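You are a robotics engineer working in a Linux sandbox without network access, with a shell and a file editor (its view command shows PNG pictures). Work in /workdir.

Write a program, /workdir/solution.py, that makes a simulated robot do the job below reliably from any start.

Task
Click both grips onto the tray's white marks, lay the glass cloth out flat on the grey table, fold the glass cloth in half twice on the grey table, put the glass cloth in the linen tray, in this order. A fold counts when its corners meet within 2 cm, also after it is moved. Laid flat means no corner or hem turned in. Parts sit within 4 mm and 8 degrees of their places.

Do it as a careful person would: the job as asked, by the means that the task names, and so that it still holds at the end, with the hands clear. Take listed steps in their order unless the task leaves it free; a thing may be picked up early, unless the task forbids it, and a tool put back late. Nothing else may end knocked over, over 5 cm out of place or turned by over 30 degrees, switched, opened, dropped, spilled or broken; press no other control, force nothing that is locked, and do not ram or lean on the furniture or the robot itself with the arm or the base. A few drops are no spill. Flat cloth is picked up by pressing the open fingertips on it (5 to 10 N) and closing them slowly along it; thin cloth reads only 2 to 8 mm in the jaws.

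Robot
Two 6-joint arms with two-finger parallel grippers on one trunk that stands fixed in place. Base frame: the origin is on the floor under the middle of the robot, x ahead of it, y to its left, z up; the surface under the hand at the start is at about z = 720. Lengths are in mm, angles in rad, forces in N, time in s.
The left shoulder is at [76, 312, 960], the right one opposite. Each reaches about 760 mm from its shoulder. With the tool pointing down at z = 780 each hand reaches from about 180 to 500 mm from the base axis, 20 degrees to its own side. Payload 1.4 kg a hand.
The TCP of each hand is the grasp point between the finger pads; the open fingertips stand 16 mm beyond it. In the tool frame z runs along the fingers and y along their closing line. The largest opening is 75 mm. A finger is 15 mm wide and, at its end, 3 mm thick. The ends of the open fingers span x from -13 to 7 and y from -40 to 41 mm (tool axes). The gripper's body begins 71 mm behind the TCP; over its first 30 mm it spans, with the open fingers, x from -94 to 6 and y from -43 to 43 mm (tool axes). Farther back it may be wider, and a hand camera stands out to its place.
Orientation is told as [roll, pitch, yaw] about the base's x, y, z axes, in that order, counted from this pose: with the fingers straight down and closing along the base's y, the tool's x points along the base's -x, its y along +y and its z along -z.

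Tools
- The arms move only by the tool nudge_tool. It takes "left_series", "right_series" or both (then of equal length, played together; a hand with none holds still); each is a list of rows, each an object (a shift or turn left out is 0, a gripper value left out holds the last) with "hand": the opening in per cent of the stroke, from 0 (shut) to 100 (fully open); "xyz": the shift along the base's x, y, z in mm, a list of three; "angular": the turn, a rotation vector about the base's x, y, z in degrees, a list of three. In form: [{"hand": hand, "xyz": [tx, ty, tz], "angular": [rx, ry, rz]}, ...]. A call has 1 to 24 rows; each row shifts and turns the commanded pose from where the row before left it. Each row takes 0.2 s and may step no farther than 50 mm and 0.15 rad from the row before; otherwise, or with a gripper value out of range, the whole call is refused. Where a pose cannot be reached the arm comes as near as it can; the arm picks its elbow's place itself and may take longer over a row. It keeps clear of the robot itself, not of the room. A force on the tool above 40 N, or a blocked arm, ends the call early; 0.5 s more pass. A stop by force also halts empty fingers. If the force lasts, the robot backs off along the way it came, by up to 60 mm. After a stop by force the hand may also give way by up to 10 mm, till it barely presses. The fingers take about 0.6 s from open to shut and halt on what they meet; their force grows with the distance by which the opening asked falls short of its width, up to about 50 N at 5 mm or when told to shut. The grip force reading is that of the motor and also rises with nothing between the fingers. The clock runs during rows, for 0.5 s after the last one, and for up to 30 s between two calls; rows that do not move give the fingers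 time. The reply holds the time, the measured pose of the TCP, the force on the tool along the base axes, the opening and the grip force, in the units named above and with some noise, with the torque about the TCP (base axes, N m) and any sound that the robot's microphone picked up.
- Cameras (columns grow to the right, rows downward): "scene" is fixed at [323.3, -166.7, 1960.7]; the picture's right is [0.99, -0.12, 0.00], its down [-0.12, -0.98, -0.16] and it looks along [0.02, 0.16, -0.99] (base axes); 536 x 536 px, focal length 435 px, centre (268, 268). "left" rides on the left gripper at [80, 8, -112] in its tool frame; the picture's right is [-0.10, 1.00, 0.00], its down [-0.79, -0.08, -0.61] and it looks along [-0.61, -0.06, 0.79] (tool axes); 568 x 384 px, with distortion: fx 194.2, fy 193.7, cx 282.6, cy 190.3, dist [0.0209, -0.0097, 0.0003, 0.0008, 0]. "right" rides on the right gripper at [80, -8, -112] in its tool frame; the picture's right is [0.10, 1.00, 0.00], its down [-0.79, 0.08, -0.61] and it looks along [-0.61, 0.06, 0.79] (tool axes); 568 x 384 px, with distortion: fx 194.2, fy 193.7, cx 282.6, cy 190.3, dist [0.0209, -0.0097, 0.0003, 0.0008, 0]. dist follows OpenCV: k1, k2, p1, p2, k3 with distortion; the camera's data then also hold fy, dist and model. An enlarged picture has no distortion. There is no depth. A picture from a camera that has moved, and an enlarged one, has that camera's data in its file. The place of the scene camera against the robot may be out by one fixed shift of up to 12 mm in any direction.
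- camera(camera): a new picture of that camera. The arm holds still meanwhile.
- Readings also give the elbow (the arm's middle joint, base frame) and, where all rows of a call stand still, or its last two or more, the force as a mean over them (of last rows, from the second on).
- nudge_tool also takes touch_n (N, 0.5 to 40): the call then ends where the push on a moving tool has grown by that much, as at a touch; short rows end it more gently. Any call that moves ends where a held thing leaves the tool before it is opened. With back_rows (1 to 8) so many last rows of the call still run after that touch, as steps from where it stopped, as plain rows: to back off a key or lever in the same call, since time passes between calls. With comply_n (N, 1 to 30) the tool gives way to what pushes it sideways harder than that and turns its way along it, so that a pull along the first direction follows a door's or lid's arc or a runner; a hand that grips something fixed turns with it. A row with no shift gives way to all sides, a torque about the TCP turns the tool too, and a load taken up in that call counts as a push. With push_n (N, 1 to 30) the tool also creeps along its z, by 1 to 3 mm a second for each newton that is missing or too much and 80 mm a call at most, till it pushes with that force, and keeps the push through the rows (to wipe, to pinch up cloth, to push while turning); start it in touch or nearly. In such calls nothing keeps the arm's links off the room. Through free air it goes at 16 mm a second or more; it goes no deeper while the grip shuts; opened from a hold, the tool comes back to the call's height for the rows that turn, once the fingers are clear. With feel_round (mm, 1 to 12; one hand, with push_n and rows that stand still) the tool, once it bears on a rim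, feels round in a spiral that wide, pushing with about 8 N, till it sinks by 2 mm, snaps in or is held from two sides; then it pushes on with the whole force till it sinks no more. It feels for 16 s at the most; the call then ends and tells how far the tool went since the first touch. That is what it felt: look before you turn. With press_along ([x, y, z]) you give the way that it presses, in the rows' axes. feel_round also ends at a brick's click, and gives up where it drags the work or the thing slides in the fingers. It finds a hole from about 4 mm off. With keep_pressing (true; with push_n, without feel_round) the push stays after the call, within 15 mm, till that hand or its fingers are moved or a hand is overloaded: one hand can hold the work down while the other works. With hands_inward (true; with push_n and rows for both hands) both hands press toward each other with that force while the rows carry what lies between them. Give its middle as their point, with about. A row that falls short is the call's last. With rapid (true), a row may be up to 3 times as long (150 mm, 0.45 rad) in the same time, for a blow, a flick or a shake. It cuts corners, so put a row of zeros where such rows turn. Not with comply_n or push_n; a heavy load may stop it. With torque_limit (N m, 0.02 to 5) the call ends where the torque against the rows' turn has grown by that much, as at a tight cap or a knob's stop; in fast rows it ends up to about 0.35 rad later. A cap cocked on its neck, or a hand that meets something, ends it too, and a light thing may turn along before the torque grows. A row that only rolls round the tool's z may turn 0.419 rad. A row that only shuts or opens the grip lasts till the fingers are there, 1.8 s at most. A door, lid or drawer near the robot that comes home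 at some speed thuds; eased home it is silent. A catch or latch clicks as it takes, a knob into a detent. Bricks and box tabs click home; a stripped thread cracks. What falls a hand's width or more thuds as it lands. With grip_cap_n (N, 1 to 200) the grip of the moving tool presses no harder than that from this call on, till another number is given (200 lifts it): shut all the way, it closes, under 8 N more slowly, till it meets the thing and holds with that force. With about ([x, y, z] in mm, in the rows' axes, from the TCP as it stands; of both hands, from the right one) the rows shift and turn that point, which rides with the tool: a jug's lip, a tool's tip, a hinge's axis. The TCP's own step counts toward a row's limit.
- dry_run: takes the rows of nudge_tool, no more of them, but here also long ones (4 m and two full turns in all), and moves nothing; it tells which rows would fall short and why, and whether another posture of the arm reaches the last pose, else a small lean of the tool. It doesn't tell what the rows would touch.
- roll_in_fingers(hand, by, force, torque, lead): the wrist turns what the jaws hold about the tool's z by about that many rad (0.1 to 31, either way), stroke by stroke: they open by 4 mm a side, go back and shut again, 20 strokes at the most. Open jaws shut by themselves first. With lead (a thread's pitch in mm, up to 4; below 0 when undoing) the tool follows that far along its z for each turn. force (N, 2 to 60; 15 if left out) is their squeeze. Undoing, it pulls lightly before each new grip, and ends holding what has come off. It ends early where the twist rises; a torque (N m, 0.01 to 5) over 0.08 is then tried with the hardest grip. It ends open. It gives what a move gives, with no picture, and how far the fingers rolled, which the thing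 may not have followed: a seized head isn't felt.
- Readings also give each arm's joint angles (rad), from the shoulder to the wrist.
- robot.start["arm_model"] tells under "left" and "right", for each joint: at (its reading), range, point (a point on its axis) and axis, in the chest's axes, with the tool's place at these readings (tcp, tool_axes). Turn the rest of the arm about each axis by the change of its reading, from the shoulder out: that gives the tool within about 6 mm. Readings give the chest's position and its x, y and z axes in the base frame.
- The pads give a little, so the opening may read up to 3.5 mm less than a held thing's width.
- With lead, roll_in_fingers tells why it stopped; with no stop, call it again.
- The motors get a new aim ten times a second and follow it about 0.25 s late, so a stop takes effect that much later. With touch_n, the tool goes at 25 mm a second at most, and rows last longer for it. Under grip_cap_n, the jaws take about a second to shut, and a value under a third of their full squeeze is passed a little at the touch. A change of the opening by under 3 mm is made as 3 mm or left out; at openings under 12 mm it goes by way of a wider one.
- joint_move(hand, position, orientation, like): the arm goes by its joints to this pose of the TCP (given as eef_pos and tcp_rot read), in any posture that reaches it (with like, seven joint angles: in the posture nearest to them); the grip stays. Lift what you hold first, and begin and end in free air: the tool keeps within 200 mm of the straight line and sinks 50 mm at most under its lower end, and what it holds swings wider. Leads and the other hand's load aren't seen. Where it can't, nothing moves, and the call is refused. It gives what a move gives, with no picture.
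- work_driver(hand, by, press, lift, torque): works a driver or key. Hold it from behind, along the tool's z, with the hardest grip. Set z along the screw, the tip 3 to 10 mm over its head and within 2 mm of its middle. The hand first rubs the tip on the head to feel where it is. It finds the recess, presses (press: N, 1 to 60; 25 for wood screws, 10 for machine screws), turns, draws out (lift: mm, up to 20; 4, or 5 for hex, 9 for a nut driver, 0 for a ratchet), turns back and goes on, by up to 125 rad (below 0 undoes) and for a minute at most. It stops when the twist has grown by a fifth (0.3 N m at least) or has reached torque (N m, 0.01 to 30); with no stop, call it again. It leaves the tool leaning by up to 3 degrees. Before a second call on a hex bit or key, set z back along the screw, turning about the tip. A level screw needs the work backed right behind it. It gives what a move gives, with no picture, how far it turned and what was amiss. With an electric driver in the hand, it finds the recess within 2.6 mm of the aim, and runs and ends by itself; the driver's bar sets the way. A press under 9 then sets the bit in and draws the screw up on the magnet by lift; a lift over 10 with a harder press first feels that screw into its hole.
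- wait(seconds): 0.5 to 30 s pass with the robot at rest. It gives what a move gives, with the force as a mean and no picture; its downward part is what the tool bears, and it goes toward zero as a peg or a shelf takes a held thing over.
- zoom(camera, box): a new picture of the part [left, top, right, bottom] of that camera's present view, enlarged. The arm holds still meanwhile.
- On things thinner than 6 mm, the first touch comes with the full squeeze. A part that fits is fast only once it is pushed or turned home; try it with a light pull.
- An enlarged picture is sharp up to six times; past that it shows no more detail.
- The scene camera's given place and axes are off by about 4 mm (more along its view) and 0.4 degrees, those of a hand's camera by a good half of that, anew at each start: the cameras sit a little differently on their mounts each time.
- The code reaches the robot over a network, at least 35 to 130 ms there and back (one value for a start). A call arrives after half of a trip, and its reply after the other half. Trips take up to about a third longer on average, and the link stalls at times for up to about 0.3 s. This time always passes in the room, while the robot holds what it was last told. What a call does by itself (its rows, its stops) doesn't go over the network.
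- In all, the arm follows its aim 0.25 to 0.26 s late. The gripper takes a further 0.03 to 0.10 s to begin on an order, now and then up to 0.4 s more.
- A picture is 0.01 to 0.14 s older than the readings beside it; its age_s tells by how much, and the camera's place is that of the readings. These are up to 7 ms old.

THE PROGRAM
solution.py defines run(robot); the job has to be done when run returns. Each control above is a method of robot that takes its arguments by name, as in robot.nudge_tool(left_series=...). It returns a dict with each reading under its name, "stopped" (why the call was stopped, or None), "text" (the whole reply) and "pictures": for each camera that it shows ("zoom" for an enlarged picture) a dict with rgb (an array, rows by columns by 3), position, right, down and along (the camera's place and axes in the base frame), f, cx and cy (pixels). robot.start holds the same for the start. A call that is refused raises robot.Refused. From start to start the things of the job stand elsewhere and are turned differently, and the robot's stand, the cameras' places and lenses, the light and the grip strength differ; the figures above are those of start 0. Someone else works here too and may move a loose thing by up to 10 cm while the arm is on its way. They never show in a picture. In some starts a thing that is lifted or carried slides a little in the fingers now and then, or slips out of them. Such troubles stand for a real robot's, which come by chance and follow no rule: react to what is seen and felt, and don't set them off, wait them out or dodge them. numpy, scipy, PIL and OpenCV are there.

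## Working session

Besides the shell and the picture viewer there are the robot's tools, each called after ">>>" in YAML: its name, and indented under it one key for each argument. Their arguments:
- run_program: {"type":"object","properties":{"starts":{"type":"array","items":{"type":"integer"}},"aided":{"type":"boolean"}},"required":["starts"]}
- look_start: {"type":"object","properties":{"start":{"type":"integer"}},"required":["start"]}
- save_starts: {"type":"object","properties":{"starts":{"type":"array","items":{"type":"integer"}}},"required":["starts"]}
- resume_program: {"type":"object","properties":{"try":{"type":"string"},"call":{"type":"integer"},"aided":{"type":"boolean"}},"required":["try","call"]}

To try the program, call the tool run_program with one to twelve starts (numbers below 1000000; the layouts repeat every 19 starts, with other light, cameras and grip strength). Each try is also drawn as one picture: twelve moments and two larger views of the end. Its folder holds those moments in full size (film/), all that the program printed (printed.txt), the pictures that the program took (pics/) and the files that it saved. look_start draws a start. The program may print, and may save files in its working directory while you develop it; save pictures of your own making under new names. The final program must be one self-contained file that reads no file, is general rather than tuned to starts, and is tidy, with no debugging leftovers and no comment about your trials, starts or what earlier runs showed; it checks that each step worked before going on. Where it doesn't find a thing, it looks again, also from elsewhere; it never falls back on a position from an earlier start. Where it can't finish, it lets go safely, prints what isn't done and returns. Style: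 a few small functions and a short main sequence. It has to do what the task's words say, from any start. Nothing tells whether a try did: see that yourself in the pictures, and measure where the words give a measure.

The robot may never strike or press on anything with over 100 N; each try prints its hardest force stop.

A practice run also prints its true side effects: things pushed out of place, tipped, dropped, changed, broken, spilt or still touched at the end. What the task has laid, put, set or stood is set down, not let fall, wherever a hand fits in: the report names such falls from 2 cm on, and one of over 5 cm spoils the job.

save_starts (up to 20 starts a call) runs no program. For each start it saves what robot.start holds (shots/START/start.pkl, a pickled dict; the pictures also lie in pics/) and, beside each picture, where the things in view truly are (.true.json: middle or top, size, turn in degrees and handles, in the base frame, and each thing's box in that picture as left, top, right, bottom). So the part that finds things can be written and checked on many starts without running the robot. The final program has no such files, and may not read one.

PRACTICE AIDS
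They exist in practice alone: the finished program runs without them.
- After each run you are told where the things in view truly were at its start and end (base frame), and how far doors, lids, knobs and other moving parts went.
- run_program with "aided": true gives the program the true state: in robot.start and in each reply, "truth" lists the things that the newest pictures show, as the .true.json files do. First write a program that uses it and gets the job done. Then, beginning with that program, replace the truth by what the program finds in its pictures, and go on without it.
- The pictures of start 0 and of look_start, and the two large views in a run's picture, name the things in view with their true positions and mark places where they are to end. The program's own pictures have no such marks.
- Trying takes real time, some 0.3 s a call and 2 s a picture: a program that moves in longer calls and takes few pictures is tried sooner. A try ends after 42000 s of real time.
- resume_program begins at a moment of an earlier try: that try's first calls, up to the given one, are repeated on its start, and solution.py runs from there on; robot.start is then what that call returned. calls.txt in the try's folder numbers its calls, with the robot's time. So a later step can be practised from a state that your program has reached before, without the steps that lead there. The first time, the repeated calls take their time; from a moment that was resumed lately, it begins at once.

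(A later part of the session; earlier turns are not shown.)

```bash
cd /workdir && cat src/2_vision.py src/3_tray.py
```

```text
# ---------------------------------------------------------------- pictures

class View:
    """A picture, freed of distortion and colour cast, with its camera."""

    def __init__(self, picture):
        self.centre = np.array(picture["position"], float)
        self.axes = np.array([picture["right"], picture["down"], picture["along"]], float).T
        self.focal = np.array([picture["f"], picture.get("fy", picture["f"])])
        self.middle = np.array([picture["cx"], picture["cy"]]) - 0.5
        rgb = picture["rgb"]
        if "dist" in picture:
            lens = np.array([[self.focal[0], 0, self.middle[0]], [0, self.focal[1], self.middle[1]], [0, 0, 1]])
            rgb = cv2.undistort(rgb, lens, np.array(picture["dist"], float))
        image = cv2.GaussianBlur(rgb.astype(np.float32), (0, 0), 0.7)
        some = image.reshape(-1, 3)[::5]
        grey = some[(np.ptp(some, axis=1) < 0.22 * some.max(1)) & (some.max(1) > 70)]
        cast = np.median(grey / grey.mean(1, keepdims=True), axis=0) if len(grey) > 200 else np.ones(3)
        self.image = (image / cast).astype(np.float32)
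        self.scored = {None: self.image}

    def moved(self, pivot, change):
        """The same picture with its camera shifted, and turned about a pivot."""
        view, spin = copy.copy(self), turn(change[3:])
        view.centre, view.axes = pivot + change[:3] + spin @ (self.centre - pivot), spin @ self.axes
        return view

    def pixels(self, points):
        local = (np.asarray(points, float) - self.centre) @ self.axes
        return local[..., :2] / np.maximum(local[..., 2:], 1.0) * self.focal + self.middle

    def sample(self, points, score=None):
        """The picture's colours, or a score of them, at a two-dimensional array of points."""
        where = self.pixels(points).astype(np.float32)
        if score not in self.scored:
            self.scored[score] = score(self.image)
        return cv2.remap(self.scored[score], where[..., 0], where[..., 1], cv2.INTER_LINEAR)


def grid(centre, half, degrees=0.0, step=1.0):
    """Level points round a centre, out to half[0] along a bearing and half[1] across it."""
    along, across = (np.arange(-reach, reach + step / 2, step) for reach in np.broadcast_to(half, 2))
    return centre + along[:, None, None] * heading(degrees) + across[None, :, None] * heading(degrees + 90)


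def greenness(image):
    return (image[..., 1] - image[..., 0]) / (image[..., 1] + image[..., 0] + 20) - 0.09


def lightness(image):
    return image.mean(-1)


def saturation(image):
    return (image[..., 1] - image[..., 2]) / (image[..., 1] + image[..., 2] + 20)


def yellow_hue(image):
    red, green, blue = np.moveaxis(image, -1, 0)
    return np.minimum(saturation(image) - 0.07, (0.4 * (green - blue) - np.abs(red - 1.08 * green)) / (green + 20))


def tray_colour(image):
    colours = image[yellow_hue(image) > 0]
    if len(colours) < 500:
        raise Trouble("the tray is not in sight")
    return np.median(colours[colours[:, 1] > 0.75 * np.percentile(colours[:, 1], 95)], axis=0)


def yellowness(image):
    _, green, blue = tray_colour(image)
    return np.minimum(2 * yellow_hue(image), 0.4 * ((image[..., 1] - image[..., 2]) / (green - blue) - 0.4))


def darkness(image):
    return np.minimum(0.58 - image[..., 1] / tray_colour(image)[1], 0.32 - saturation(image))


def brownness(image):
    red, green, blue = np.moveaxis(image, -1, 0)
    return np.minimum((red - blue) / (red + blue + 20) - 0.07, np.minimum(red - green - 0.45 * (green - blue), 10) / 100)


def biggest(mask):
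    labels, count = ndimage.label(mask)
    return labels == 1 + np.argmax(np.bincount(labels.ravel())[1:]) if count else mask


def cluster(mask, reach):
    """The biggest group of a mask's patches that come within twice a reach of each other."""
    return biggest(ndimage.binary_dilation(mask, iterations=reach)) & mask


def rectangle_round(points):
    """The middle, the sides (long one first) and the bearing of the smallest rectangle round level points."""
    centre, size, angle = cv2.minAreaRect(points[:, :2].astype(np.float32))
    return np.array(centre), np.sort(size)[::-1], wrap(angle + 90 * (size[0] < size[1]), 180)


def borders(score):
    """Where a score changes sign: places as (column, row), and unit normals that point uphill."""
    inside = score > 0
    rows, cols = np.nonzero(inside & ~ndimage.binary_erosion(inside, border_value=1))
    slopes = np.gradient(cv2.GaussianBlur(np.tanh(12 * score), (0, 0), 1.5))
    normals = np.c_[slopes[1][rows, cols], slopes[0][rows, cols]]
    normals /= norm(normals, axis=1, keepdims=True) + 1e-9
    return np.c_[cols, rows] - 0.45 * normals, normals


def clear_of_fingers(view, pose, width, places):
    """Which places of a hand's picture are neither at its margin nor at the gripper."""
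    tip = view.pixels(pose.pos + TIP * pose.rot[:, 2])
    across, below = (places - tip).T
    inside = (places > 5).all(1) & (places < np.array(view.image.shape[1::-1]) - 6).all(1)
    return inside & ((below < -8) | (np.abs(across) > 0.72 * width + 20 + 1.05 * below))


def drawn(view, points, tangents):
    """An anticlockwise outline as a view shows it: places and inward normals."""
    places = view.pixels(points)
    along = view.pixels(points + tangents) - places
    return places, np.c_[along[:, 1], -along[:, 0]] / (norm(along, axis=1, keepdims=True) + 1e-9)


def align(places, normals, draw, prior):
    """Fit draw(change) -> (places, normals) to seen borders: the change, its covariance, the number that fit."""
    root = np.linalg.cholesky(prior)
    guess = np.zeros(len(root))
    for gate in (40, 28, 20, 14, 10, 7, 5, 4, 3, 2.5, 2, 2):
        model, front = draw(root @ guess)
        weight = 2.0 * gate + 4
        far, near = cKDTree(np.c_[model, weight * front]).query(np.c_[places, weight * normals])
        miss = ((places - model[near]) * front[near]).sum(1)
        trust = (far < 1.5 * gate + 4) / (1 + (2.5 * miss / gate) ** 2) ** 2 / (1.0 + gate) ** 2
        slopes = np.array([((draw(root @ guess + 0.01 * way)[0] - model)[near] * front[near]).sum(1) * 100 for way in root.T])
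        certainty = (slopes * trust) @ slopes.T + np.eye(len(root))
        guess += np.linalg.solve(certainty, (slopes * trust) @ miss - guess)
    return root @ guess, root @ np.linalg.solve(certainty, root.T), int(((np.abs(miss) < 1.5) & (far < 7)).sum())



# ---------------------------------------------------------------- the tray and its grips

FLOOR, RIM, WALL = TABLE + 5, TABLE + 40, 4.0
GRIP_LENGTH, GRIP_WIDTH, GRIP_HEIGHT = 80.0, 14.0, 22.0
SLOT = 12.0  # how far a grip goes down over the rim
GRASP = 20.0  # from a held grip's foot up to the TCP
CARRY = RIM + GRASP + 9
NEAR, FAR = -1, 1


class Tray(namedtuple("Tray", "centre yaw bare")):
    """The tray's place, and the sides whose white marks are in view."""

    HALF = np.array([165.0, 125.0])

    def point(self, along, across, z):
        return at(self.centre, z) + along * heading(self.yaw) + across * heading(self.yaw + 90)

    def local(self, places):
        return (places - at(self.centre, 0)) @ np.c_[heading(self.yaw), heading(self.yaw + 90)]

    def mark(self, side):
        return self.point(side * (self.HALF[0] - WALL / 2), 0, RIM)

    def right_edge(self):
        return min(self.point(end * self.HALF[0], -self.HALF[1], 0)[1] for end in (NEAR, FAR))

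    def level_under(self, place):
        """The height at which a grip's foot stands there."""
        beyond = (np.abs(self.local(place)) - self.HALF).max()
        return FLOOR if beyond < -8 else TABLE if beyond > 6 else RIM - SLOT + 2

    def outline(self, view):
        """The yellow silhouette: the rim where a wall is seen from within, else the wall's shaded foot, and the marks' ends."""
        radius, points, tangents = 20.0, [], []
        for quarter, signs in enumerate(((1, 1), (-1, 1), (-1, -1), (1, -1))):
            hub, start = self.point(*(self.HALF - radius) * signs, 0), self.yaw + 90 * quarter
            steps = [(angle, 0.0) for angle in range(0, 90, 6)] + [(90, run) for run in np.arange(0, 2 * (self.HALF[quarter % 2] - radius), 2.0)]
            points += [hub + radius * heading(start + angle) + run * heading(start + 180) for angle, run in steps]
            tangents += [heading(start + angle + 90) for angle, _ in steps]
        points, tangents = np.array(points), np.array(tangents)
        points[:, 2] = np.where(np.cross(tangents, view.centre - points)[:, 2] > 0, RIM - 1, TABLE + 9)
        yellow = np.abs(self.local(points)[:, 1]) > GRIP_LENGTH / 2 + 6
        pieces = [(points[yellow], tangents[yellow])]
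        for side in self.bare:
            for end in (-1, 1):
                over = np.array([self.point(side * (self.HALF[0] - min(run, WALL)), end * GRIP_LENGTH / 2, RIM - max(run - WALL, 0)) for run in range(14)])
                pieces.append((over[:-1], -side * end * np.diff(over, axis=0)))
        return [np.vstack(part) for part in zip(*pieces)]


def find_tray(look, bare=()):
    points = grid(at((450, 250), RIM), 400, step=4)
    yellow = ndimage.binary_opening(look(points[100, 100], 400).sample(points, yellowness) > 0)
    centre, size, line = rectangle_round(points[cluster(yellow, 8)])
    if np.abs(size - 2 * Tray.HALF).max() > 40:
        raise Trouble("the tray is not in sight")
    rough = np.r_[centre, line]
    view = look(centre, 210)

    def tray(change):
        return Tray(rough[:2] + change[:2], rough[2] + change[2], tuple(bare))

    change = align(*borders(yellowness(view.image)), lambda c: drawn(view, *tray(c).outline(view)), np.diag([15.0, 15.0, 5.0]) ** 2)[0]
    print("   tray", tray(change).centre, round(tray(change).yaw, 2), [(t["centre"], t["yaw"] + 90) for t in true_things(None, "linen tray") if "centre" in t])  # DEV
    return tray(change)


def find_grips(view, centre, half):
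    """The middles and bearings of dark bars of a grip's size."""
    points = grid(centre, half, step=0.5)
    dark, found = view.sample(points, darkness), []
    for least in (0.14, 0.07, 0.0, -0.07):  # the strictest first, since it leaves out a bar's shadow
        labels, _ = ndimage.label(cv2.morphologyEx((dark > least).astype(np.uint8), cv2.MORPH_OPEN, np.ones((9, 9))))
        for label in np.nonzero(np.bincount(labels.ravel())[1:] > 2500)[0] + 1:
            blob = points[labels == label]
            spreads, axes = np.linalg.eigh(np.cov(blob[:, :2].T))
            width, length = np.sqrt(12 * np.abs(spreads))
            bar = 11.5 < width < 30 and 70 < length < 95 and len(blob) / 4 > 0.96 * width * length and np.percentile(dark[labels == label], 85) > 0.1
            if bar and all(norm(blob.mean(0) - other) > 10 for other, _ in found):
                print("      grip", blob.mean(0), round(width, 1), round(length, 1), round(bearing(axes[:, 1]), 1), least, round(len(blob) / 4 / width / length, 2))  # DEV
                found.append((blob.mean(0), bearing(axes[:, 1])))
    return found


def loose_grip(look, tray, side):
    """The loose grip that is nearest to a mark."""
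    grips = find_grips(look(tray.centre, 270), at(tray.centre, FLOOR + GRIP_HEIGHT / 2), 260)
    loose = [grip for grip in grips if all(norm(grip[0] - tray.mark(done)) > 45 for done in (NEAR, FAR) if done not in tray.bare)]
    if not loose:
        raise Trouble("no loose grip is in sight")
    return min(loose, key=lambda grip: (tray.level_under(grip[0]) == TABLE, norm(grip[0] - tray.mark(side))))


def astride(rig, place, line):
    """The left tool upright at a place, set to close across a line."""
    poses = [Pose(place, facing(wrap(line + 90, 180) - 90 + half)) for half in (0, 180)]
    poses = [pose for pose in poses if rig.reaches("left", pose) and rig.reaches("left", raised(pose, 30))]
    if not poses:
        raise Trouble("a place on the tray is out of reach")
    return min(poses, key=lambda pose: abs(rig.arms["left"].solve(pose)[0][5]) + 0.2 * norm(turn_between(pose.rot, rig.pose("left").rot)))


def holds(rig, width):
    return abs(rig.width("left") - width + 1) < 2.5


def grasp(rig, goal, width):
    """Come down astride a thing of that width and shut the fingers on it."""
    rig.jaws(["left"], width + 28)
    rig.settle({"left": raised(goal, 26)}, within=2)
    rig.settle({"left": goal}, within=2, tries=1)
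    rig.jaws(["left"], 0)
    if not holds(rig, width):
        raise Trouble("the fingers did not get hold")


def pick_grip(rig, tray, centre, line):
    """Take a grip by its middle and lift it just over the rim's height."""
    foot = tray.level_under(centre)
    goal = astride(rig, at(centre, foot + GRASP), line)
    rig.jaws(["left"], 60)
    for height in (100, 55):
        rig.travel({"left": raised(goal, height)})
        view = rig.locate("left", tray.outline, yellowness)
    seen = [grip for grip in find_grips(view, at(centre, foot + GRIP_HEIGHT / 2), 70) if norm((grip[0] - centre)[:2]) < 20]
    if not seen:
        raise Trouble("the grip is no longer there")
    centre, line = seen[0]
    goal = Pose(at(centre, foot + GRASP), turn(np.radians(wrap(line - bearing(goal.rot[:, 0]), 180)) * UP) @ goal.rot)
    grasp(rig, goal, GRIP_WIDTH)
    rig.move({"left": Pose(at(centre, CARRY), goal.rot)}, step=20)


def held_middle(view, pose):
    """How far the middle of the held grip lies from the TCP, judged by its sides and its end under the camera."""
    line = bearing(-pose.rot[:, 0])
    top = grid(pose.pos - 27 * heading(line) + (GRIP_HEIGHT - GRASP - 1) * UP, (6, 16), line, 0.25)
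    dark = biggest(view.sample(top, darkness) > 0)
    if abs(dark.mean() * 32 - GRIP_WIDTH) > 4:
        raise Trouble("the grip does not lie straight in the fingers")
    across = (top[dark].mean(0) - pose.pos) @ heading(line + 90)
    foot = grid(pose.pos - 40 * heading(line) + across * heading(line + 90) - GRASP * UP, (25, 16), line, 0.25)
    ends = np.where(biggest(view.sample(foot, darkness) > 0), (foot - pose.pos) @ heading(line), 0.0).min(0)
    along = np.sort(ends)[12] + GRIP_LENGTH / 2
    print("      held", round(along, 1), round(across, 1), "width", round(dark.mean() * 32, 1))  # DEV
    return along * heading(line) + across * heading(line + 90)


def mark_middle(view, tray, side, line):
    """The middle of a white mark, judged by its end under the camera."""
    colours = view.sample(grid(tray.mark(side) - GRIP_LENGTH / 2 * heading(line) - UP, (15, 0.5), line, 0.25)).mean(1)
    whiteness = colours[:, 2] / (colours[:, 1] + 1)
    bare, white = np.median(whiteness[:12]), np.median(whiteness[-12:])
    print("      mark", round(15 - 30 * np.mean(whiteness > (bare + white) / 2), 1), round(bare, 2), round(white, 2))  # DEV
    if white - bare < 0.15:
        raise Trouble("the white mark is not in sight")
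    return tray.mark(side) + (15 - 30 * np.mean(whiteness > (bare + white) / 2)) * heading(line)


def line_up(rig, tray, side):
    """Bring the held grip over a mark; gives the pose in which it would sit home."""
    over = astride(rig, at(tray.mark(side), CARRY), tray.yaw + 90)
    rig.travel({"left": Pose(over.pos - 45 * side * heading(tray.yaw), over.rot)})
    view, along = rig.locate("left", tray.outline, yellowness), -over.rot[:, 0]
    seat = mark_middle(view, tray, side, bearing(along)) - held_middle(view, rig.pose("left")) + (GRASP - SLOT) * UP
    rig.settle({"left": Pose(seat + (SLOT + 7) * UP, over.rot)}, within=2.5)
    before = rig.pose("left").pos
    rig.locate("left", tray._replace(bare=[other for other in tray.bare if other != side]).outline, yellowness)
    return Pose(seat + along * (along @ (rig.pose("left").pos - before)), over.rot)


def slot_on(rig, seat):
    """Lower the held grip over the rim; where it lands on the rim's top, try a little to each side."""
    for offset in (0, 1.4, -1.4, 2.8, -2.8):
        goal = Pose(seat.pos + offset * seat.rot[:, 1], seat.rot)
        rig.settle({"left": raised(goal, SLOT + 4)}, within=0.8)
        rig.glance("left"); true_grips(rig, "over")  # DEV
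        for force in (2, 9):
            rig.press({"left": raised(goal, 5)}, force)
            print(f"      in {offset} {force}", rig.pose('left').pos - goal.pos)  # DEV
            if rig.pose("left").pos[2] < seat.pos[2] + 0.6 * SLOT:
                return goal
    raise Trouble("the grip would not go over the rim")


def press_home(rig, seat, clicks):
    """Press till the grip snaps, which it does only right on its mark."""
    for offset in (0, 2.5, -2.5, 5, -5):
        goal = Pose(seat.pos + offset * seat.rot[:, 0], seat.rot)
        if rig.clicks == clicks:
            rig.settle({"left": raised(goal, 5)}, within=1.2, tries=3)
        with suppress(Trouble):
            for force in (9, 16, 22, 27):
                if rig.clicks == clicks:
                    rig.press({"left": goal}, force)
                    print(f"      press {offset} {force}", rig.pose('left').pos - goal.pos, rig.now["left_contact_force"][2])  # DEV


def fit_grip(rig, tray, side):
    """Take a loose grip and click it on; one that will not go on is stood back in the tray."""
    pick_grip(rig, tray, *search(rig, loose_grip, tray, side))
    clicks, why = rig.clicks, "the grip did not snap on"
    try:
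        press_home(rig, slot_on(rig, line_up(rig, tray, side)), clicks)
    except Trouble as trouble:
        why = str(trouble)
    if rig.clicks == clicks:
        if holds(rig, GRIP_WIDTH):
            places = at(rig.pose("left").pos, CARRY), tray.point(0, 0, CARRY), tray.point(0, 0, FLOOR + GRASP)
            rig.move({"left": [Pose(place, rig.pose("left").rot) for place in places]}, step=15)
        raise Trouble(why)


def slide_tray(rig, tray, target):
    """Slide the tray by its left wall till it stands like another one."""
    for lean in (10, 15, 20, 5, 25, 0, 30):
        start, goal = (Pose(each.point(-80, Tray.HALF[1] - WALL / 2, RIM + 4), facing(each.yaw, lean)) for each in (tray, target))
        if all(rig.reaches("left", raised(pose, height)) for pose in (start, goal) for height in (0, 60)):
            break
    else:
        raise Trouble("the tray is out of reach")
    rig.jaws(["left"], 34)
    rig.travel({"left": raised(start, 60)})
    rig.locate("left", tray.outline, yellowness)
    grasp(rig, start, WALL)
    rig.settle({"left": goal}, within=4, tries=2)


def bring_tray(rig, target, within=12):
    """Slide the tray till the camera shows it at a place."""
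    for _ in range(5):
        try:
            tray = search(rig, find_tray)
            if norm(tray.centre - target.centre) < within and abs(tray.yaw - target.yaw) < within / 3:
                return tray
            slide_tray(rig, tray, target)
        except Trouble as trouble:
            print(f"Looking again: {trouble}.")
        let_go(rig, ["left"])
    raise Trouble("the tray would not slide")


def shift_needed(rig, tray, side, margin):
    """How far ahead the tray has to go for a mark to be within reach by a margin."""
    for shift in range(0, 200, 5):
        with suppress(Trouble):
            astride(rig, at(tray.mark(side), CARRY) + side * (margin - shift) * heading(0), tray.yaw + 90)
            return -side * shift
    raise Trouble("the tray is out of reach")


def fit_grips(rig):
    """Click on the near grip and then the far one, sliding the tray so that each mark is within reach."""
    bare = [NEAR, FAR]
    for _ in range(14):
        try:
            tray = search(rig, find_tray, bare)
            true_grips(rig)  # DEV
            if not bare:
                return
            if shift_needed(rig, tray, bare[0], 12):
                slide_tray(rig, tray, tray._replace(centre=tray.centre + (shift_needed(rig, tray, bare[0], 25), 0)))
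            else:
                fit_grip(rig, tray, bare[0])
                bare.pop(0)
        except Trouble as trouble:
            print(f"Looking again: {trouble}.")
        let_go(rig, ["left"])
    raise Trouble("the grips would not go on")
```

```bash
cd /workdir && cat src/4_see.py && sed -n 1,260p src/5_cloth.py
```

```text
# ---------------------------------------------------------------- seeing the cloth

CLOTH_LEVEL = TABLE + 2
LONG, SHORT = 492.0, 338.0
STRIPE = 14.0  # white stripes run along the long side, the first one on its very edge
FLAT, STRIP, PACKET = (497.0, 323.0), (497.0, 158.0), (252.0, 158.0)  # what the green measures after none, one and two folds

Corner = namedtuple("Corner", "score place inward hand hemmed")
Corner.__doc__ = "A corner that lies open. Looking inward along its short edge, it is on the side of that hand."


def side_of(hand):
    return 1 if hand == "left" else -1


def left_edge(look, tray):
    """The y at which the floor shows beside the table, left of the tray."""
    points = grid(tray.point(50, 170, TABLE), (180, 130))
    view = look(points[180, 130], 180)
    floor = cluster(ndimage.binary_opening(view.sample(points, brownness) > 0, iterations=3), 5)
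    floor &= (np.abs(tray.local(points)) > Tray.HALF + 6).any(-1)
    if floor.any(1).sum() < 60:
        raise Trouble("the table's edge is not in sight")
    edge = np.percentile(points[0, floor[floor.any(1)].argmax(1), 1], 20)
    return edge - 14 * max(0.0, view.centre[1] - edge) / (view.centre[2] - TABLE)  # from beyond the edge, the top's side shows too


def box_means(image, step):
    """A function that gives, for each cell, the mean over a box at given distances (mm) from it."""
    pad = int(100 / step)
    sums = cv2.integral(np.pad(image.astype(np.float32), pad, mode="edge"))

    def mean(rows, cols):
        (top, bottom), (left, right) = (sorted(round(mm / step) + pad for mm in span) for span in (rows, cols))
        part = lambda row, col: sums[row:row + image.shape[0], col:col + image.shape[1]]
        return (part(bottom, right) - part(top, right) - part(bottom, left) + part(top, left)) / ((bottom - top) * (right - left))

    return mean


def find_corners(view, centre, half, bearings, step=2.0, doubt=1.0):
    """Corners of the cloth: a square green patch with bare table beyond it. A hem that does not show costs at most a doubt."""
    found = []
    for inward in bearings:
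        points = grid(at(centre, CLOTH_LEVEL), half, inward, step)
        green, light = box_means(view.sample(points, greenness) > 0, step), box_means(view.sample(points, lightness) + 1, step)
        for hand in HANDS:
            way = -side_of(hand) * np.array([1, 1])
            square = (green((0, 12), way * (0, 44)) + green((0, 16), way * (0, 10)) - 1 - green((-10, 0), way * (0, 44))
                      - 2 * green((-26, -10), way * (-10, 44)) - green((-10, 16), way * (-10, 0)))
            bare = np.maximum(light((-26, -18), way * (2, 42)), light((-12, -2), way * (-12, -4)))
            hem = light((-10, -4), way * (2, 42)) / bare - 1
            stripe = green((20, 58), way * (2, 30)) - green((72, 82), way * (2, 30))
            contrast = np.minimum(0.09, 255 / bare - 1.11)  # a hem cannot outshine a table that is itself white in the picture
            for hemmed, score in ((True, square - np.clip(5 * (contrast - hem), 0, doubt)), (False, square - (1 - stripe) / 2 - 5 * np.maximum(hem - 0.05, 0))):
                for cell in np.argwhere((score > 0.6) & (score == ndimage.maximum_filter(score, 9))):
                    place = points[tuple(cell)] - step / 2 * (heading(inward) + heading(inward + 90)) - hemmed * STRIPE * heading(inward)
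                    found.append(Corner(score[tuple(cell)], place, wrap(inward), hand, hemmed))
    best = []
    for corner in sorted(found, key=lambda corner: -corner.score):
        if all(norm(corner.place - other.place) > 30 for other in best):
            best.append(corner)
    return best


class Cloth:
    """The cloth as a camera shows it, with the middle, the sides and the bearing of a rectangle round its green."""

    def __init__(self, look):
        points = grid(at((480, -20), CLOTH_LEVEL), (330, 600), step=3)
        green = cluster(ndimage.binary_opening(look(points[110, 200], 600).sample(points, greenness) > 0), 5)
        if green.sum() < 500:
            raise Trouble("the cloth is not in sight")
        low, high = points[green].min(0), points[green].max(0)
        middle, half = (low + high) / 2, (high - low)[:2] / 2 + 45
        self.view, self.points = look(middle, half.max()), grid(middle, half)
        self.green = self.view.sample(self.points, greenness)
        centre, self.size, line = rectangle_round(self.points[cluster(ndimage.binary_opening(self.green > 0, iterations=2), 14)])
        self.centre, self.line = at(centre, CLOTH_LEVEL), wrap(line - 90, 180)
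        save("cloth", self.view.sample(self.points)[::-1, ::-1]); true_corners(None)  # DEV

    def measures(self, size, within):
        return np.abs(self.size - size).max() < within

    def point(self, ahead, left):
        """A point of the rectangle, told from -1 to 1 across it and along it."""
        return self.centre + ahead * self.size[1] / 2 * heading(self.line) + left * self.size[0] / 2 * heading(self.line + 90)

    def outline(self, view):
        """The borders of the green, for a cloth that lies level."""
        places, normals = borders(self.green)
        points = self.points[0, 0] + np.c_[places[:, ::-1], np.zeros(len(places))]
        return points, np.c_[normals[:, 0], -normals[:, 1], np.zeros(len(places))]

    def corners(self, bearings):
        found = find_corners(self.view, self.centre, norm(self.size) / 2 + 50, bearings)
        print("   corners", [(round(float(k.score), 2), k.place[:2].astype(int).tolist(), int(k.inward), k.hand, k.hemmed) for k in found])  # DEV
        return found


def near_pair(cloth):
    """The corners of the white hem for both hands, where the cloth lies beyond that hem."""
    hemmed = [corner for corner in cloth.corners(range(-48, 49, 6)) if corner.hemmed]
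    for first, second in product(hemmed, hemmed):
        if first.score > 0.75 and first.hand != second.hand and (first.place - second.place)[1] * side_of(first.hand) > 150:
            return {first.hand: first, second.hand: second}


# ---------------------------------------------------------------- taking hold of the cloth

TOUCH = TABLE + TIP  # the TCP's height when the fingertips stand on the table
PINCH = 42.0  # the opening with which the pinch of a hem begins
MIDDLE_PINCH = 48.0  # and that of the middle line
INSET = (30.0, 9.0)  # from a corner to its pinch: along the long edge, and inward
NEAR_EDGE = 285.0  # where the spread cloth is to begin, clear of the trunk


def sight_tray(rig, tray):
    """Learn both arms' errors from the tray, in postures like those for the cloth."""
    for hand in HANDS:
        for across, z, degrees, lean in ((-190, 880, 40, 25), (-170, 830, 15, 30)):
            place = tray.point(-110, across, z)
            rig.travel({hand: holding(rig, hand, np.r_[max(place[0], 335), place[1:]], facing(degrees, lean))})
            rig.sight_fingers(hand)
            rig.locate(hand, tray.outline, yellowness)
        park(rig, [hand])


def leaning(rig, hand, place, degrees, leans=(20, 27, 34, 41, 47, 10, 0, -10, -20, -28)):
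    """The tool at a place with the first lean that reaches it."""
    for lean in leans:
        pose = Pose(place, facing(degrees, lean))
        if rig.reaches(hand, pose) and rig.reaches(hand, pose, 12 * UP) and rig.reaches(hand, raised(pose, 90)):
            return pose
    raise Trouble("a place on the cloth is out of reach")


def tilted(rot, way, degrees):
    """A tool's orientation with the wrist tipped along a level way."""
    return turn(np.radians(degrees) * np.cross(UP, way)) @ rot


def holding(rig, hand, place, rot, way=heading(180)):
    """The pose at a place, tilted along a way or leant as little as the reach needs."""
    for tilt, lean in sorted(product(range(-42, 46, 7), range(-25, 46, 5)), key=lambda change: 2 * change[0] ** 2 + change[1] ** 2):
        pose = Pose(place, tilted(rot, way, tilt) @ turn([0.0, -np.radians(lean), 0.0]))
        if rig.reaches(hand, pose):
            if tilt or lean: print("      holding", hand, place, tilt, lean)  # DEV
            return pose
    raise Trouble("a place for the cloth is out of reach")


def through(*stages):
    return {h: [stage[h] for stage in stages] for h in stages[0]}


def approach(rig, cloth, goals, opening):
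    """Come over a cloth that lies level, and match the hands' pictures to it."""
    rig.jaws(list(goals), opening)
    rig.travel({h: holding(rig, h, goal.pos + 120 * UP, goal.rot) for h, goal in goals.items()})
    for hand in goals:
        rig.locate(hand, cloth.outline, greenness)
    rig.move({h: raised(goal, 50) for h, goal in goals.items()})
    for hand in goals:
        rig.locate(hand, cloth.outline, greenness)


def bear_down(rig, goals, force, fingers=2):
    """Press the open fingertips down till they have found the table's height, and with two fingers its slope; gives the poses in which they rest."""
    rig.settle({h: raised(goal, 8) for h, goal in goals.items()})
    rig.move({h: raised(goal, 1) for h, goal in goals.items()}, step=8)
    for _ in range(4):
        with suppress(Trouble):
            rig.press(goals, force)
        misses = [rig.rests_at(h, goal, fingers) for h, goal in goals.items()]
        print("      felt", [(round(m[0], 1), round(np.degrees(m[1]), 2)) for m in misses], [rig.now[h + "_contact_force"][2] for h in goals], [rig.pose(h).pos - goal.pos for h, goal in goals.items()])  # DEV
        goals = {h: Pose(at(rig.pose(h).pos, goal.pos[2]), goal.rot) for h, goal in goals.items()}
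        if all((fingers < 2 or abs(slope) < 0.008) and abs(height) < 2 for height, slope in misses):
            break
    return goals


def pinch(rig, goals, force=10, fingers=2):
    """Press the open fingertips on the cloth, gather a pleat, take it with the weight off and lift it a little; gives the poses of the pinch."""
    goals = bear_down(rig, goals, 12, fingers)
    peek(rig, goals, "pressed")  # DEV
    narrow = max(max(rig.width(h) for h in goals) - 32, 13)
    for _ in range(6):
        with suppress(Trouble):  # a call may end as the cloth shifts under the fingers
            rig.press(goals, force)
            rig.jaws(list(goals), *np.arange(max(rig.width(h) for h in goals) - 7, narrow + 3, -7), narrow)
            break
    peek(rig, goals, "gathered")  # DEV
    with suppress(Trouble):
        rig.move({h: raised(goal, 1.5) for h, goal in goals.items()}, step=8)
    for _ in range(3):
        with suppress(Trouble):
            rig.jaws(list(goals), 0)
            break
    print("      shut", [rig.pose(h).pos - goal.pos for h, goal in goals.items()])  # DEV
    with suppress(Trouble):
        rig.move({h: raised(goal, 22) for h, goal in goals.items()}, step=15)
    peek(rig, goals, f"pinched {[rig.width(h) for h in goals]}")  # DEV
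    return goals


def check_hold(rig, hands, layers=1):
    if not all(1.8 * layers - 0.9 < rig.width(h) < 6.5 for h in hands):
        raise Trouble("the fingers do not hold the cloth")


def smooth_out(rig, goals, outward):
    """Set pinched hems down, and open the fingers on them so that the outer ones iron the pleats flat."""
    rig.settle({h: raised(goal, 8) for h, goal in goals.items()}, within=2, tries=2)
    rig.move({h: raised(goal, 1) for h, goal in goals.items()}, step=8)
    rig.press(goals, 5)
    openings = np.linspace(14, PINCH, 4)
    paths = {h: [Pose(goal.pos + opening / 2 * outward[h], goal.rot) for opening in openings] for h, goal in goals.items()}
    rig.move(paths, load=5 * UP, openings=openings)
    peek(rig, goals, "opened")  # DEV
    lift_off(rig, goals)


def set_down(rig):
    """Draw what the hands still hold of the cloth down onto the table, and let go of it."""
    poses = {h: rig.pose(h) for h in HANDS if 1 < rig.width(h) < 8 and rig.pose(h).pos[2] > TOUCH + 45}
    if poses:
        with suppress(Trouble):
            rig.move({h: holding(rig, h, at((LANE, pose.pos[1]), TOUCH + 20), facing(bearing(pose.rot[:, 1]) - 90, 10)) for h, pose in poses.items()}, step=20)
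    let_go(rig, HANDS)


# ---------------------------------------------------------------- spreading

def outward_of(corner):
    return side_of(corner.hand) * heading(corner.inward + 90)


def corner_pose(rig, hand, corner, inset=INSET):
    return leaning(rig, hand, at(corner.place - inset[0] * outward_of(corner) + inset[1] * heading(corner.inward), TOUCH), corner.inward)


def close_look(rig, hand, corner, within):
    """Find a corner again in the hand's picture."""
    view = rig.glance(hand)
    seen = find_corners(view, corner.place, within + 45, corner.inward + np.arange(-15, 16, 3), step=0.5 if within < 30 else 1.0, doubt=0.08)
    print("   near", hand, [(round(float(k.score), 2), (k.place - corner.place)[:2].round(1).tolist(), int(k.inward), k.hand, k.hemmed) for k in seen]); save("close", view.image)  # DEV
    seen = [other for other in seen if other[3:] == corner[3:] and norm(other.place - corner.place) < within]
    if not seen:
        raise Trouble("the corner is no longer there")
    return seen[0]


def take_corner(rig, hand, corner):
    """Pinch up the hem next to a corner, with the outer finger just on its edge."""
    rig.jaws([hand], 62)
    rig.travel({hand: raised(corner_pose(rig, hand, corner), 90)})
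    for roll in (0.0, 1.0, -1.0, 0.0):
        rig.jaws([hand], 62)
        rig.move({hand: raised(corner_pose(rig, hand, corner), 55)})
        corner = close_look(rig, hand, corner, 45)
        rig.settle({hand: raised(corner_pose(rig, hand, corner), 8)}, within=1.5)
        corner = close_look(rig, hand, corner, 15)
        rig.jaws([hand], PINCH)
        goal = corner_pose(rig, hand, corner, (28 + 4 * (hand == "right"), 9))
        goals = pinch(rig, {hand: Pose(goal.pos, tilted(goal.rot, outward_of(corner), roll))}, fingers=1 if roll else 2)
        if 1.2 < rig.width(hand) < 3.3:
            return goals[hand]
        if rig.width(hand) > 1.2:
            smooth_out(rig, goals, {hand: outward_of(corner)})
    raise Trouble("a corner would not be pinched")


def draw_out(rig, hand, corner, target):
    """Slide a corner to another place under the open fingertips, and turn it square to the robot."""
    rig.jaws([hand], 24)
    rig.travel({hand: raised(corner_pose(rig, hand, corner), 90)})
    rig.move({hand: raised(corner_pose(rig, hand, corner), 55)})
    bear_down(rig, {hand: corner_pose(rig, hand, close_look(rig, hand, corner, 45), (23, 13))}, 8)
    rig.move({hand: leaning(rig, hand, at(target, TOUCH), 0)}, step=12, load=7 * UP)
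    peek(rig, [hand], "slid")  # DEV
    lift_off(rig, [hand])
    park(rig, [hand])


def tighten(rig, stage, span, most):
    """Draw the hands apart till the cloth holds them back; gives the span that keeps it just taut."""
    for span in np.arange(span + 12, most, 12):
        rig.move(stage(span), step=10)
        reached = (rig.pose("left").pos - rig.pose("right").pos)[1]
        if span - reached > 14:
            break
    print("   span", span, round(reached, 1))  # DEV
    return reached + 5


def hang_and_lay(rig, corners, middle):
    """Lift the cloth by two corners till it hangs free, and draw it down over the table."""
    first = take_corner(rig, "right", corners["right"])
    rig.move({"right": Pose(first.pos - 20 * outward_of(corners["right"]) + 15 * UP, first.rot)}, step=15)
    take_corner(rig, "left", corners["left"])

    def both(x, height, lean, span, splay=0.0):
        rots = {h: tilted(facing(0, lean), heading(-90 * side_of(h)), splay) for h in HANDS}
        return {h: Pose(np.array([x, middle + side_of(h) * span / 2 - TIP * rot[1, 2], TOUCH + height]), rot) for h, rot in rots.items()}

    def furthest(xs, height, lean):
        return next((x for x in xs if all(rig.reaches(h, pose) for h, pose in both(x, height, lean, span).items())), xs[-1])

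    span = LONG - 2 * INSET[0] - PINCH - 20
    far, end = furthest(range(720, 400, -10), SHORT, 82) - 8, furthest(range(int(NEAR_EDGE), 400, 5), 0, 0) + INSET[1]
    rig.move(through(both(430, 170, 45, span - 15), both(540, SHORT, 68, span), both(far, SHORT, 82, span)), step=25)
    span = tighten(rig, lambda span: both(far, SHORT, 82, span), span, LONG - 20)
    peek(rig, [], f"hang {far} {end}")  # DEV
    rig.move(through(both(far, SHORT - 35, 80, span), both(end + 110, 100, 30, span, 12), both(end + 30, 28, 5, span, 25)), step=20)
    peek(rig, HANDS, "over")  # DEV
    rig.move(through(both(end + 2, 5, 0, span, 25), both(end + 2, 6, 0, span)), step=10)  # with the fingers splayed, the corners' tips land pointing outward
    peek(rig, HANDS, "down")  # DEV
    smooth_out(rig, both(end + 2, 0, 0, span), {h: side_of(h) * heading(90) for h in HANDS})
    park(rig)


def spread_further(rig, cloth, middle):
    """Take one step toward a flat cloth."""
    corners = near_pair(cloth)
    if not corners:
        raise Trouble("no two corners lie open")
    left = corners["left"]
    if norm(left.place - corners["right"].place) < 300:
        target = left.place + 130 * heading(left.inward + 135)
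        draw_out(rig, "right", left, (max(target[0], 350), target[1]))
    else:
        hang_and_lay(rig, corners, middle)


def flat_corner(rig, cloth, hand, ahead):
    """Where a corner of the spread cloth lies, if it lies open; a hand looks for one that the scene camera does not show."""
    place, inward = cloth.point(ahead, side_of(hand)), cloth.line + 90 + 90 * ahead

    def shown(view):
        seen = find_corners(view, place, 80, inward + np.arange(-15, 16, 5), step=1.0)
        print("   shows", [(round(float(k.score), 2), (k.place - place)[:2].round(1).tolist(), int(k.inward), k.hand, k.hemmed) for k in seen])  # DEV
        return [corner.place for corner in seen if corner.score > 0.72 and norm(corner.place - place) < 40][:1]

    if found := shown(cloth.view):
        return found
    rig.travel({hand: holding(rig, hand, at(cloth.point(0.3 * ahead, side_of(hand)), TOUCH + 90), facing(cloth.line - 90 * side_of(hand), 10))})
    view = rig.locate(hand, cloth.outline, greenness)
    park(rig, [hand])
    return shown(view)


def lies_flat(rig, cloth):
    """Whether all four corners lie open, with edges of full length between them."""
    if not cloth.measures(FLAT, 16):
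        return False
    ring = [place for corner in (("left", -1), ("right", -1), ("right", 1), ("left", 1)) for place in flat_corner(rig, cloth, *corner)]
    if len(ring) == 4: print("   sides", norm(ring - np.roll(ring, -1, 0), axis=1))  # DEV
    return len(ring) == 4 and (norm(ring - np.roll(ring, -1, 0), axis=1) > np.array([LONG, SHORT] * 2) - 22).all()


# ---------------------------------------------------------------- folding

def end_near(rig, guess, degrees):
    """The middle of the cloth's end that lies near a place, looking along the cloth toward it."""
    points = grid(at(guess, CLOTH_LEVEL), (50, 110), degrees)
```

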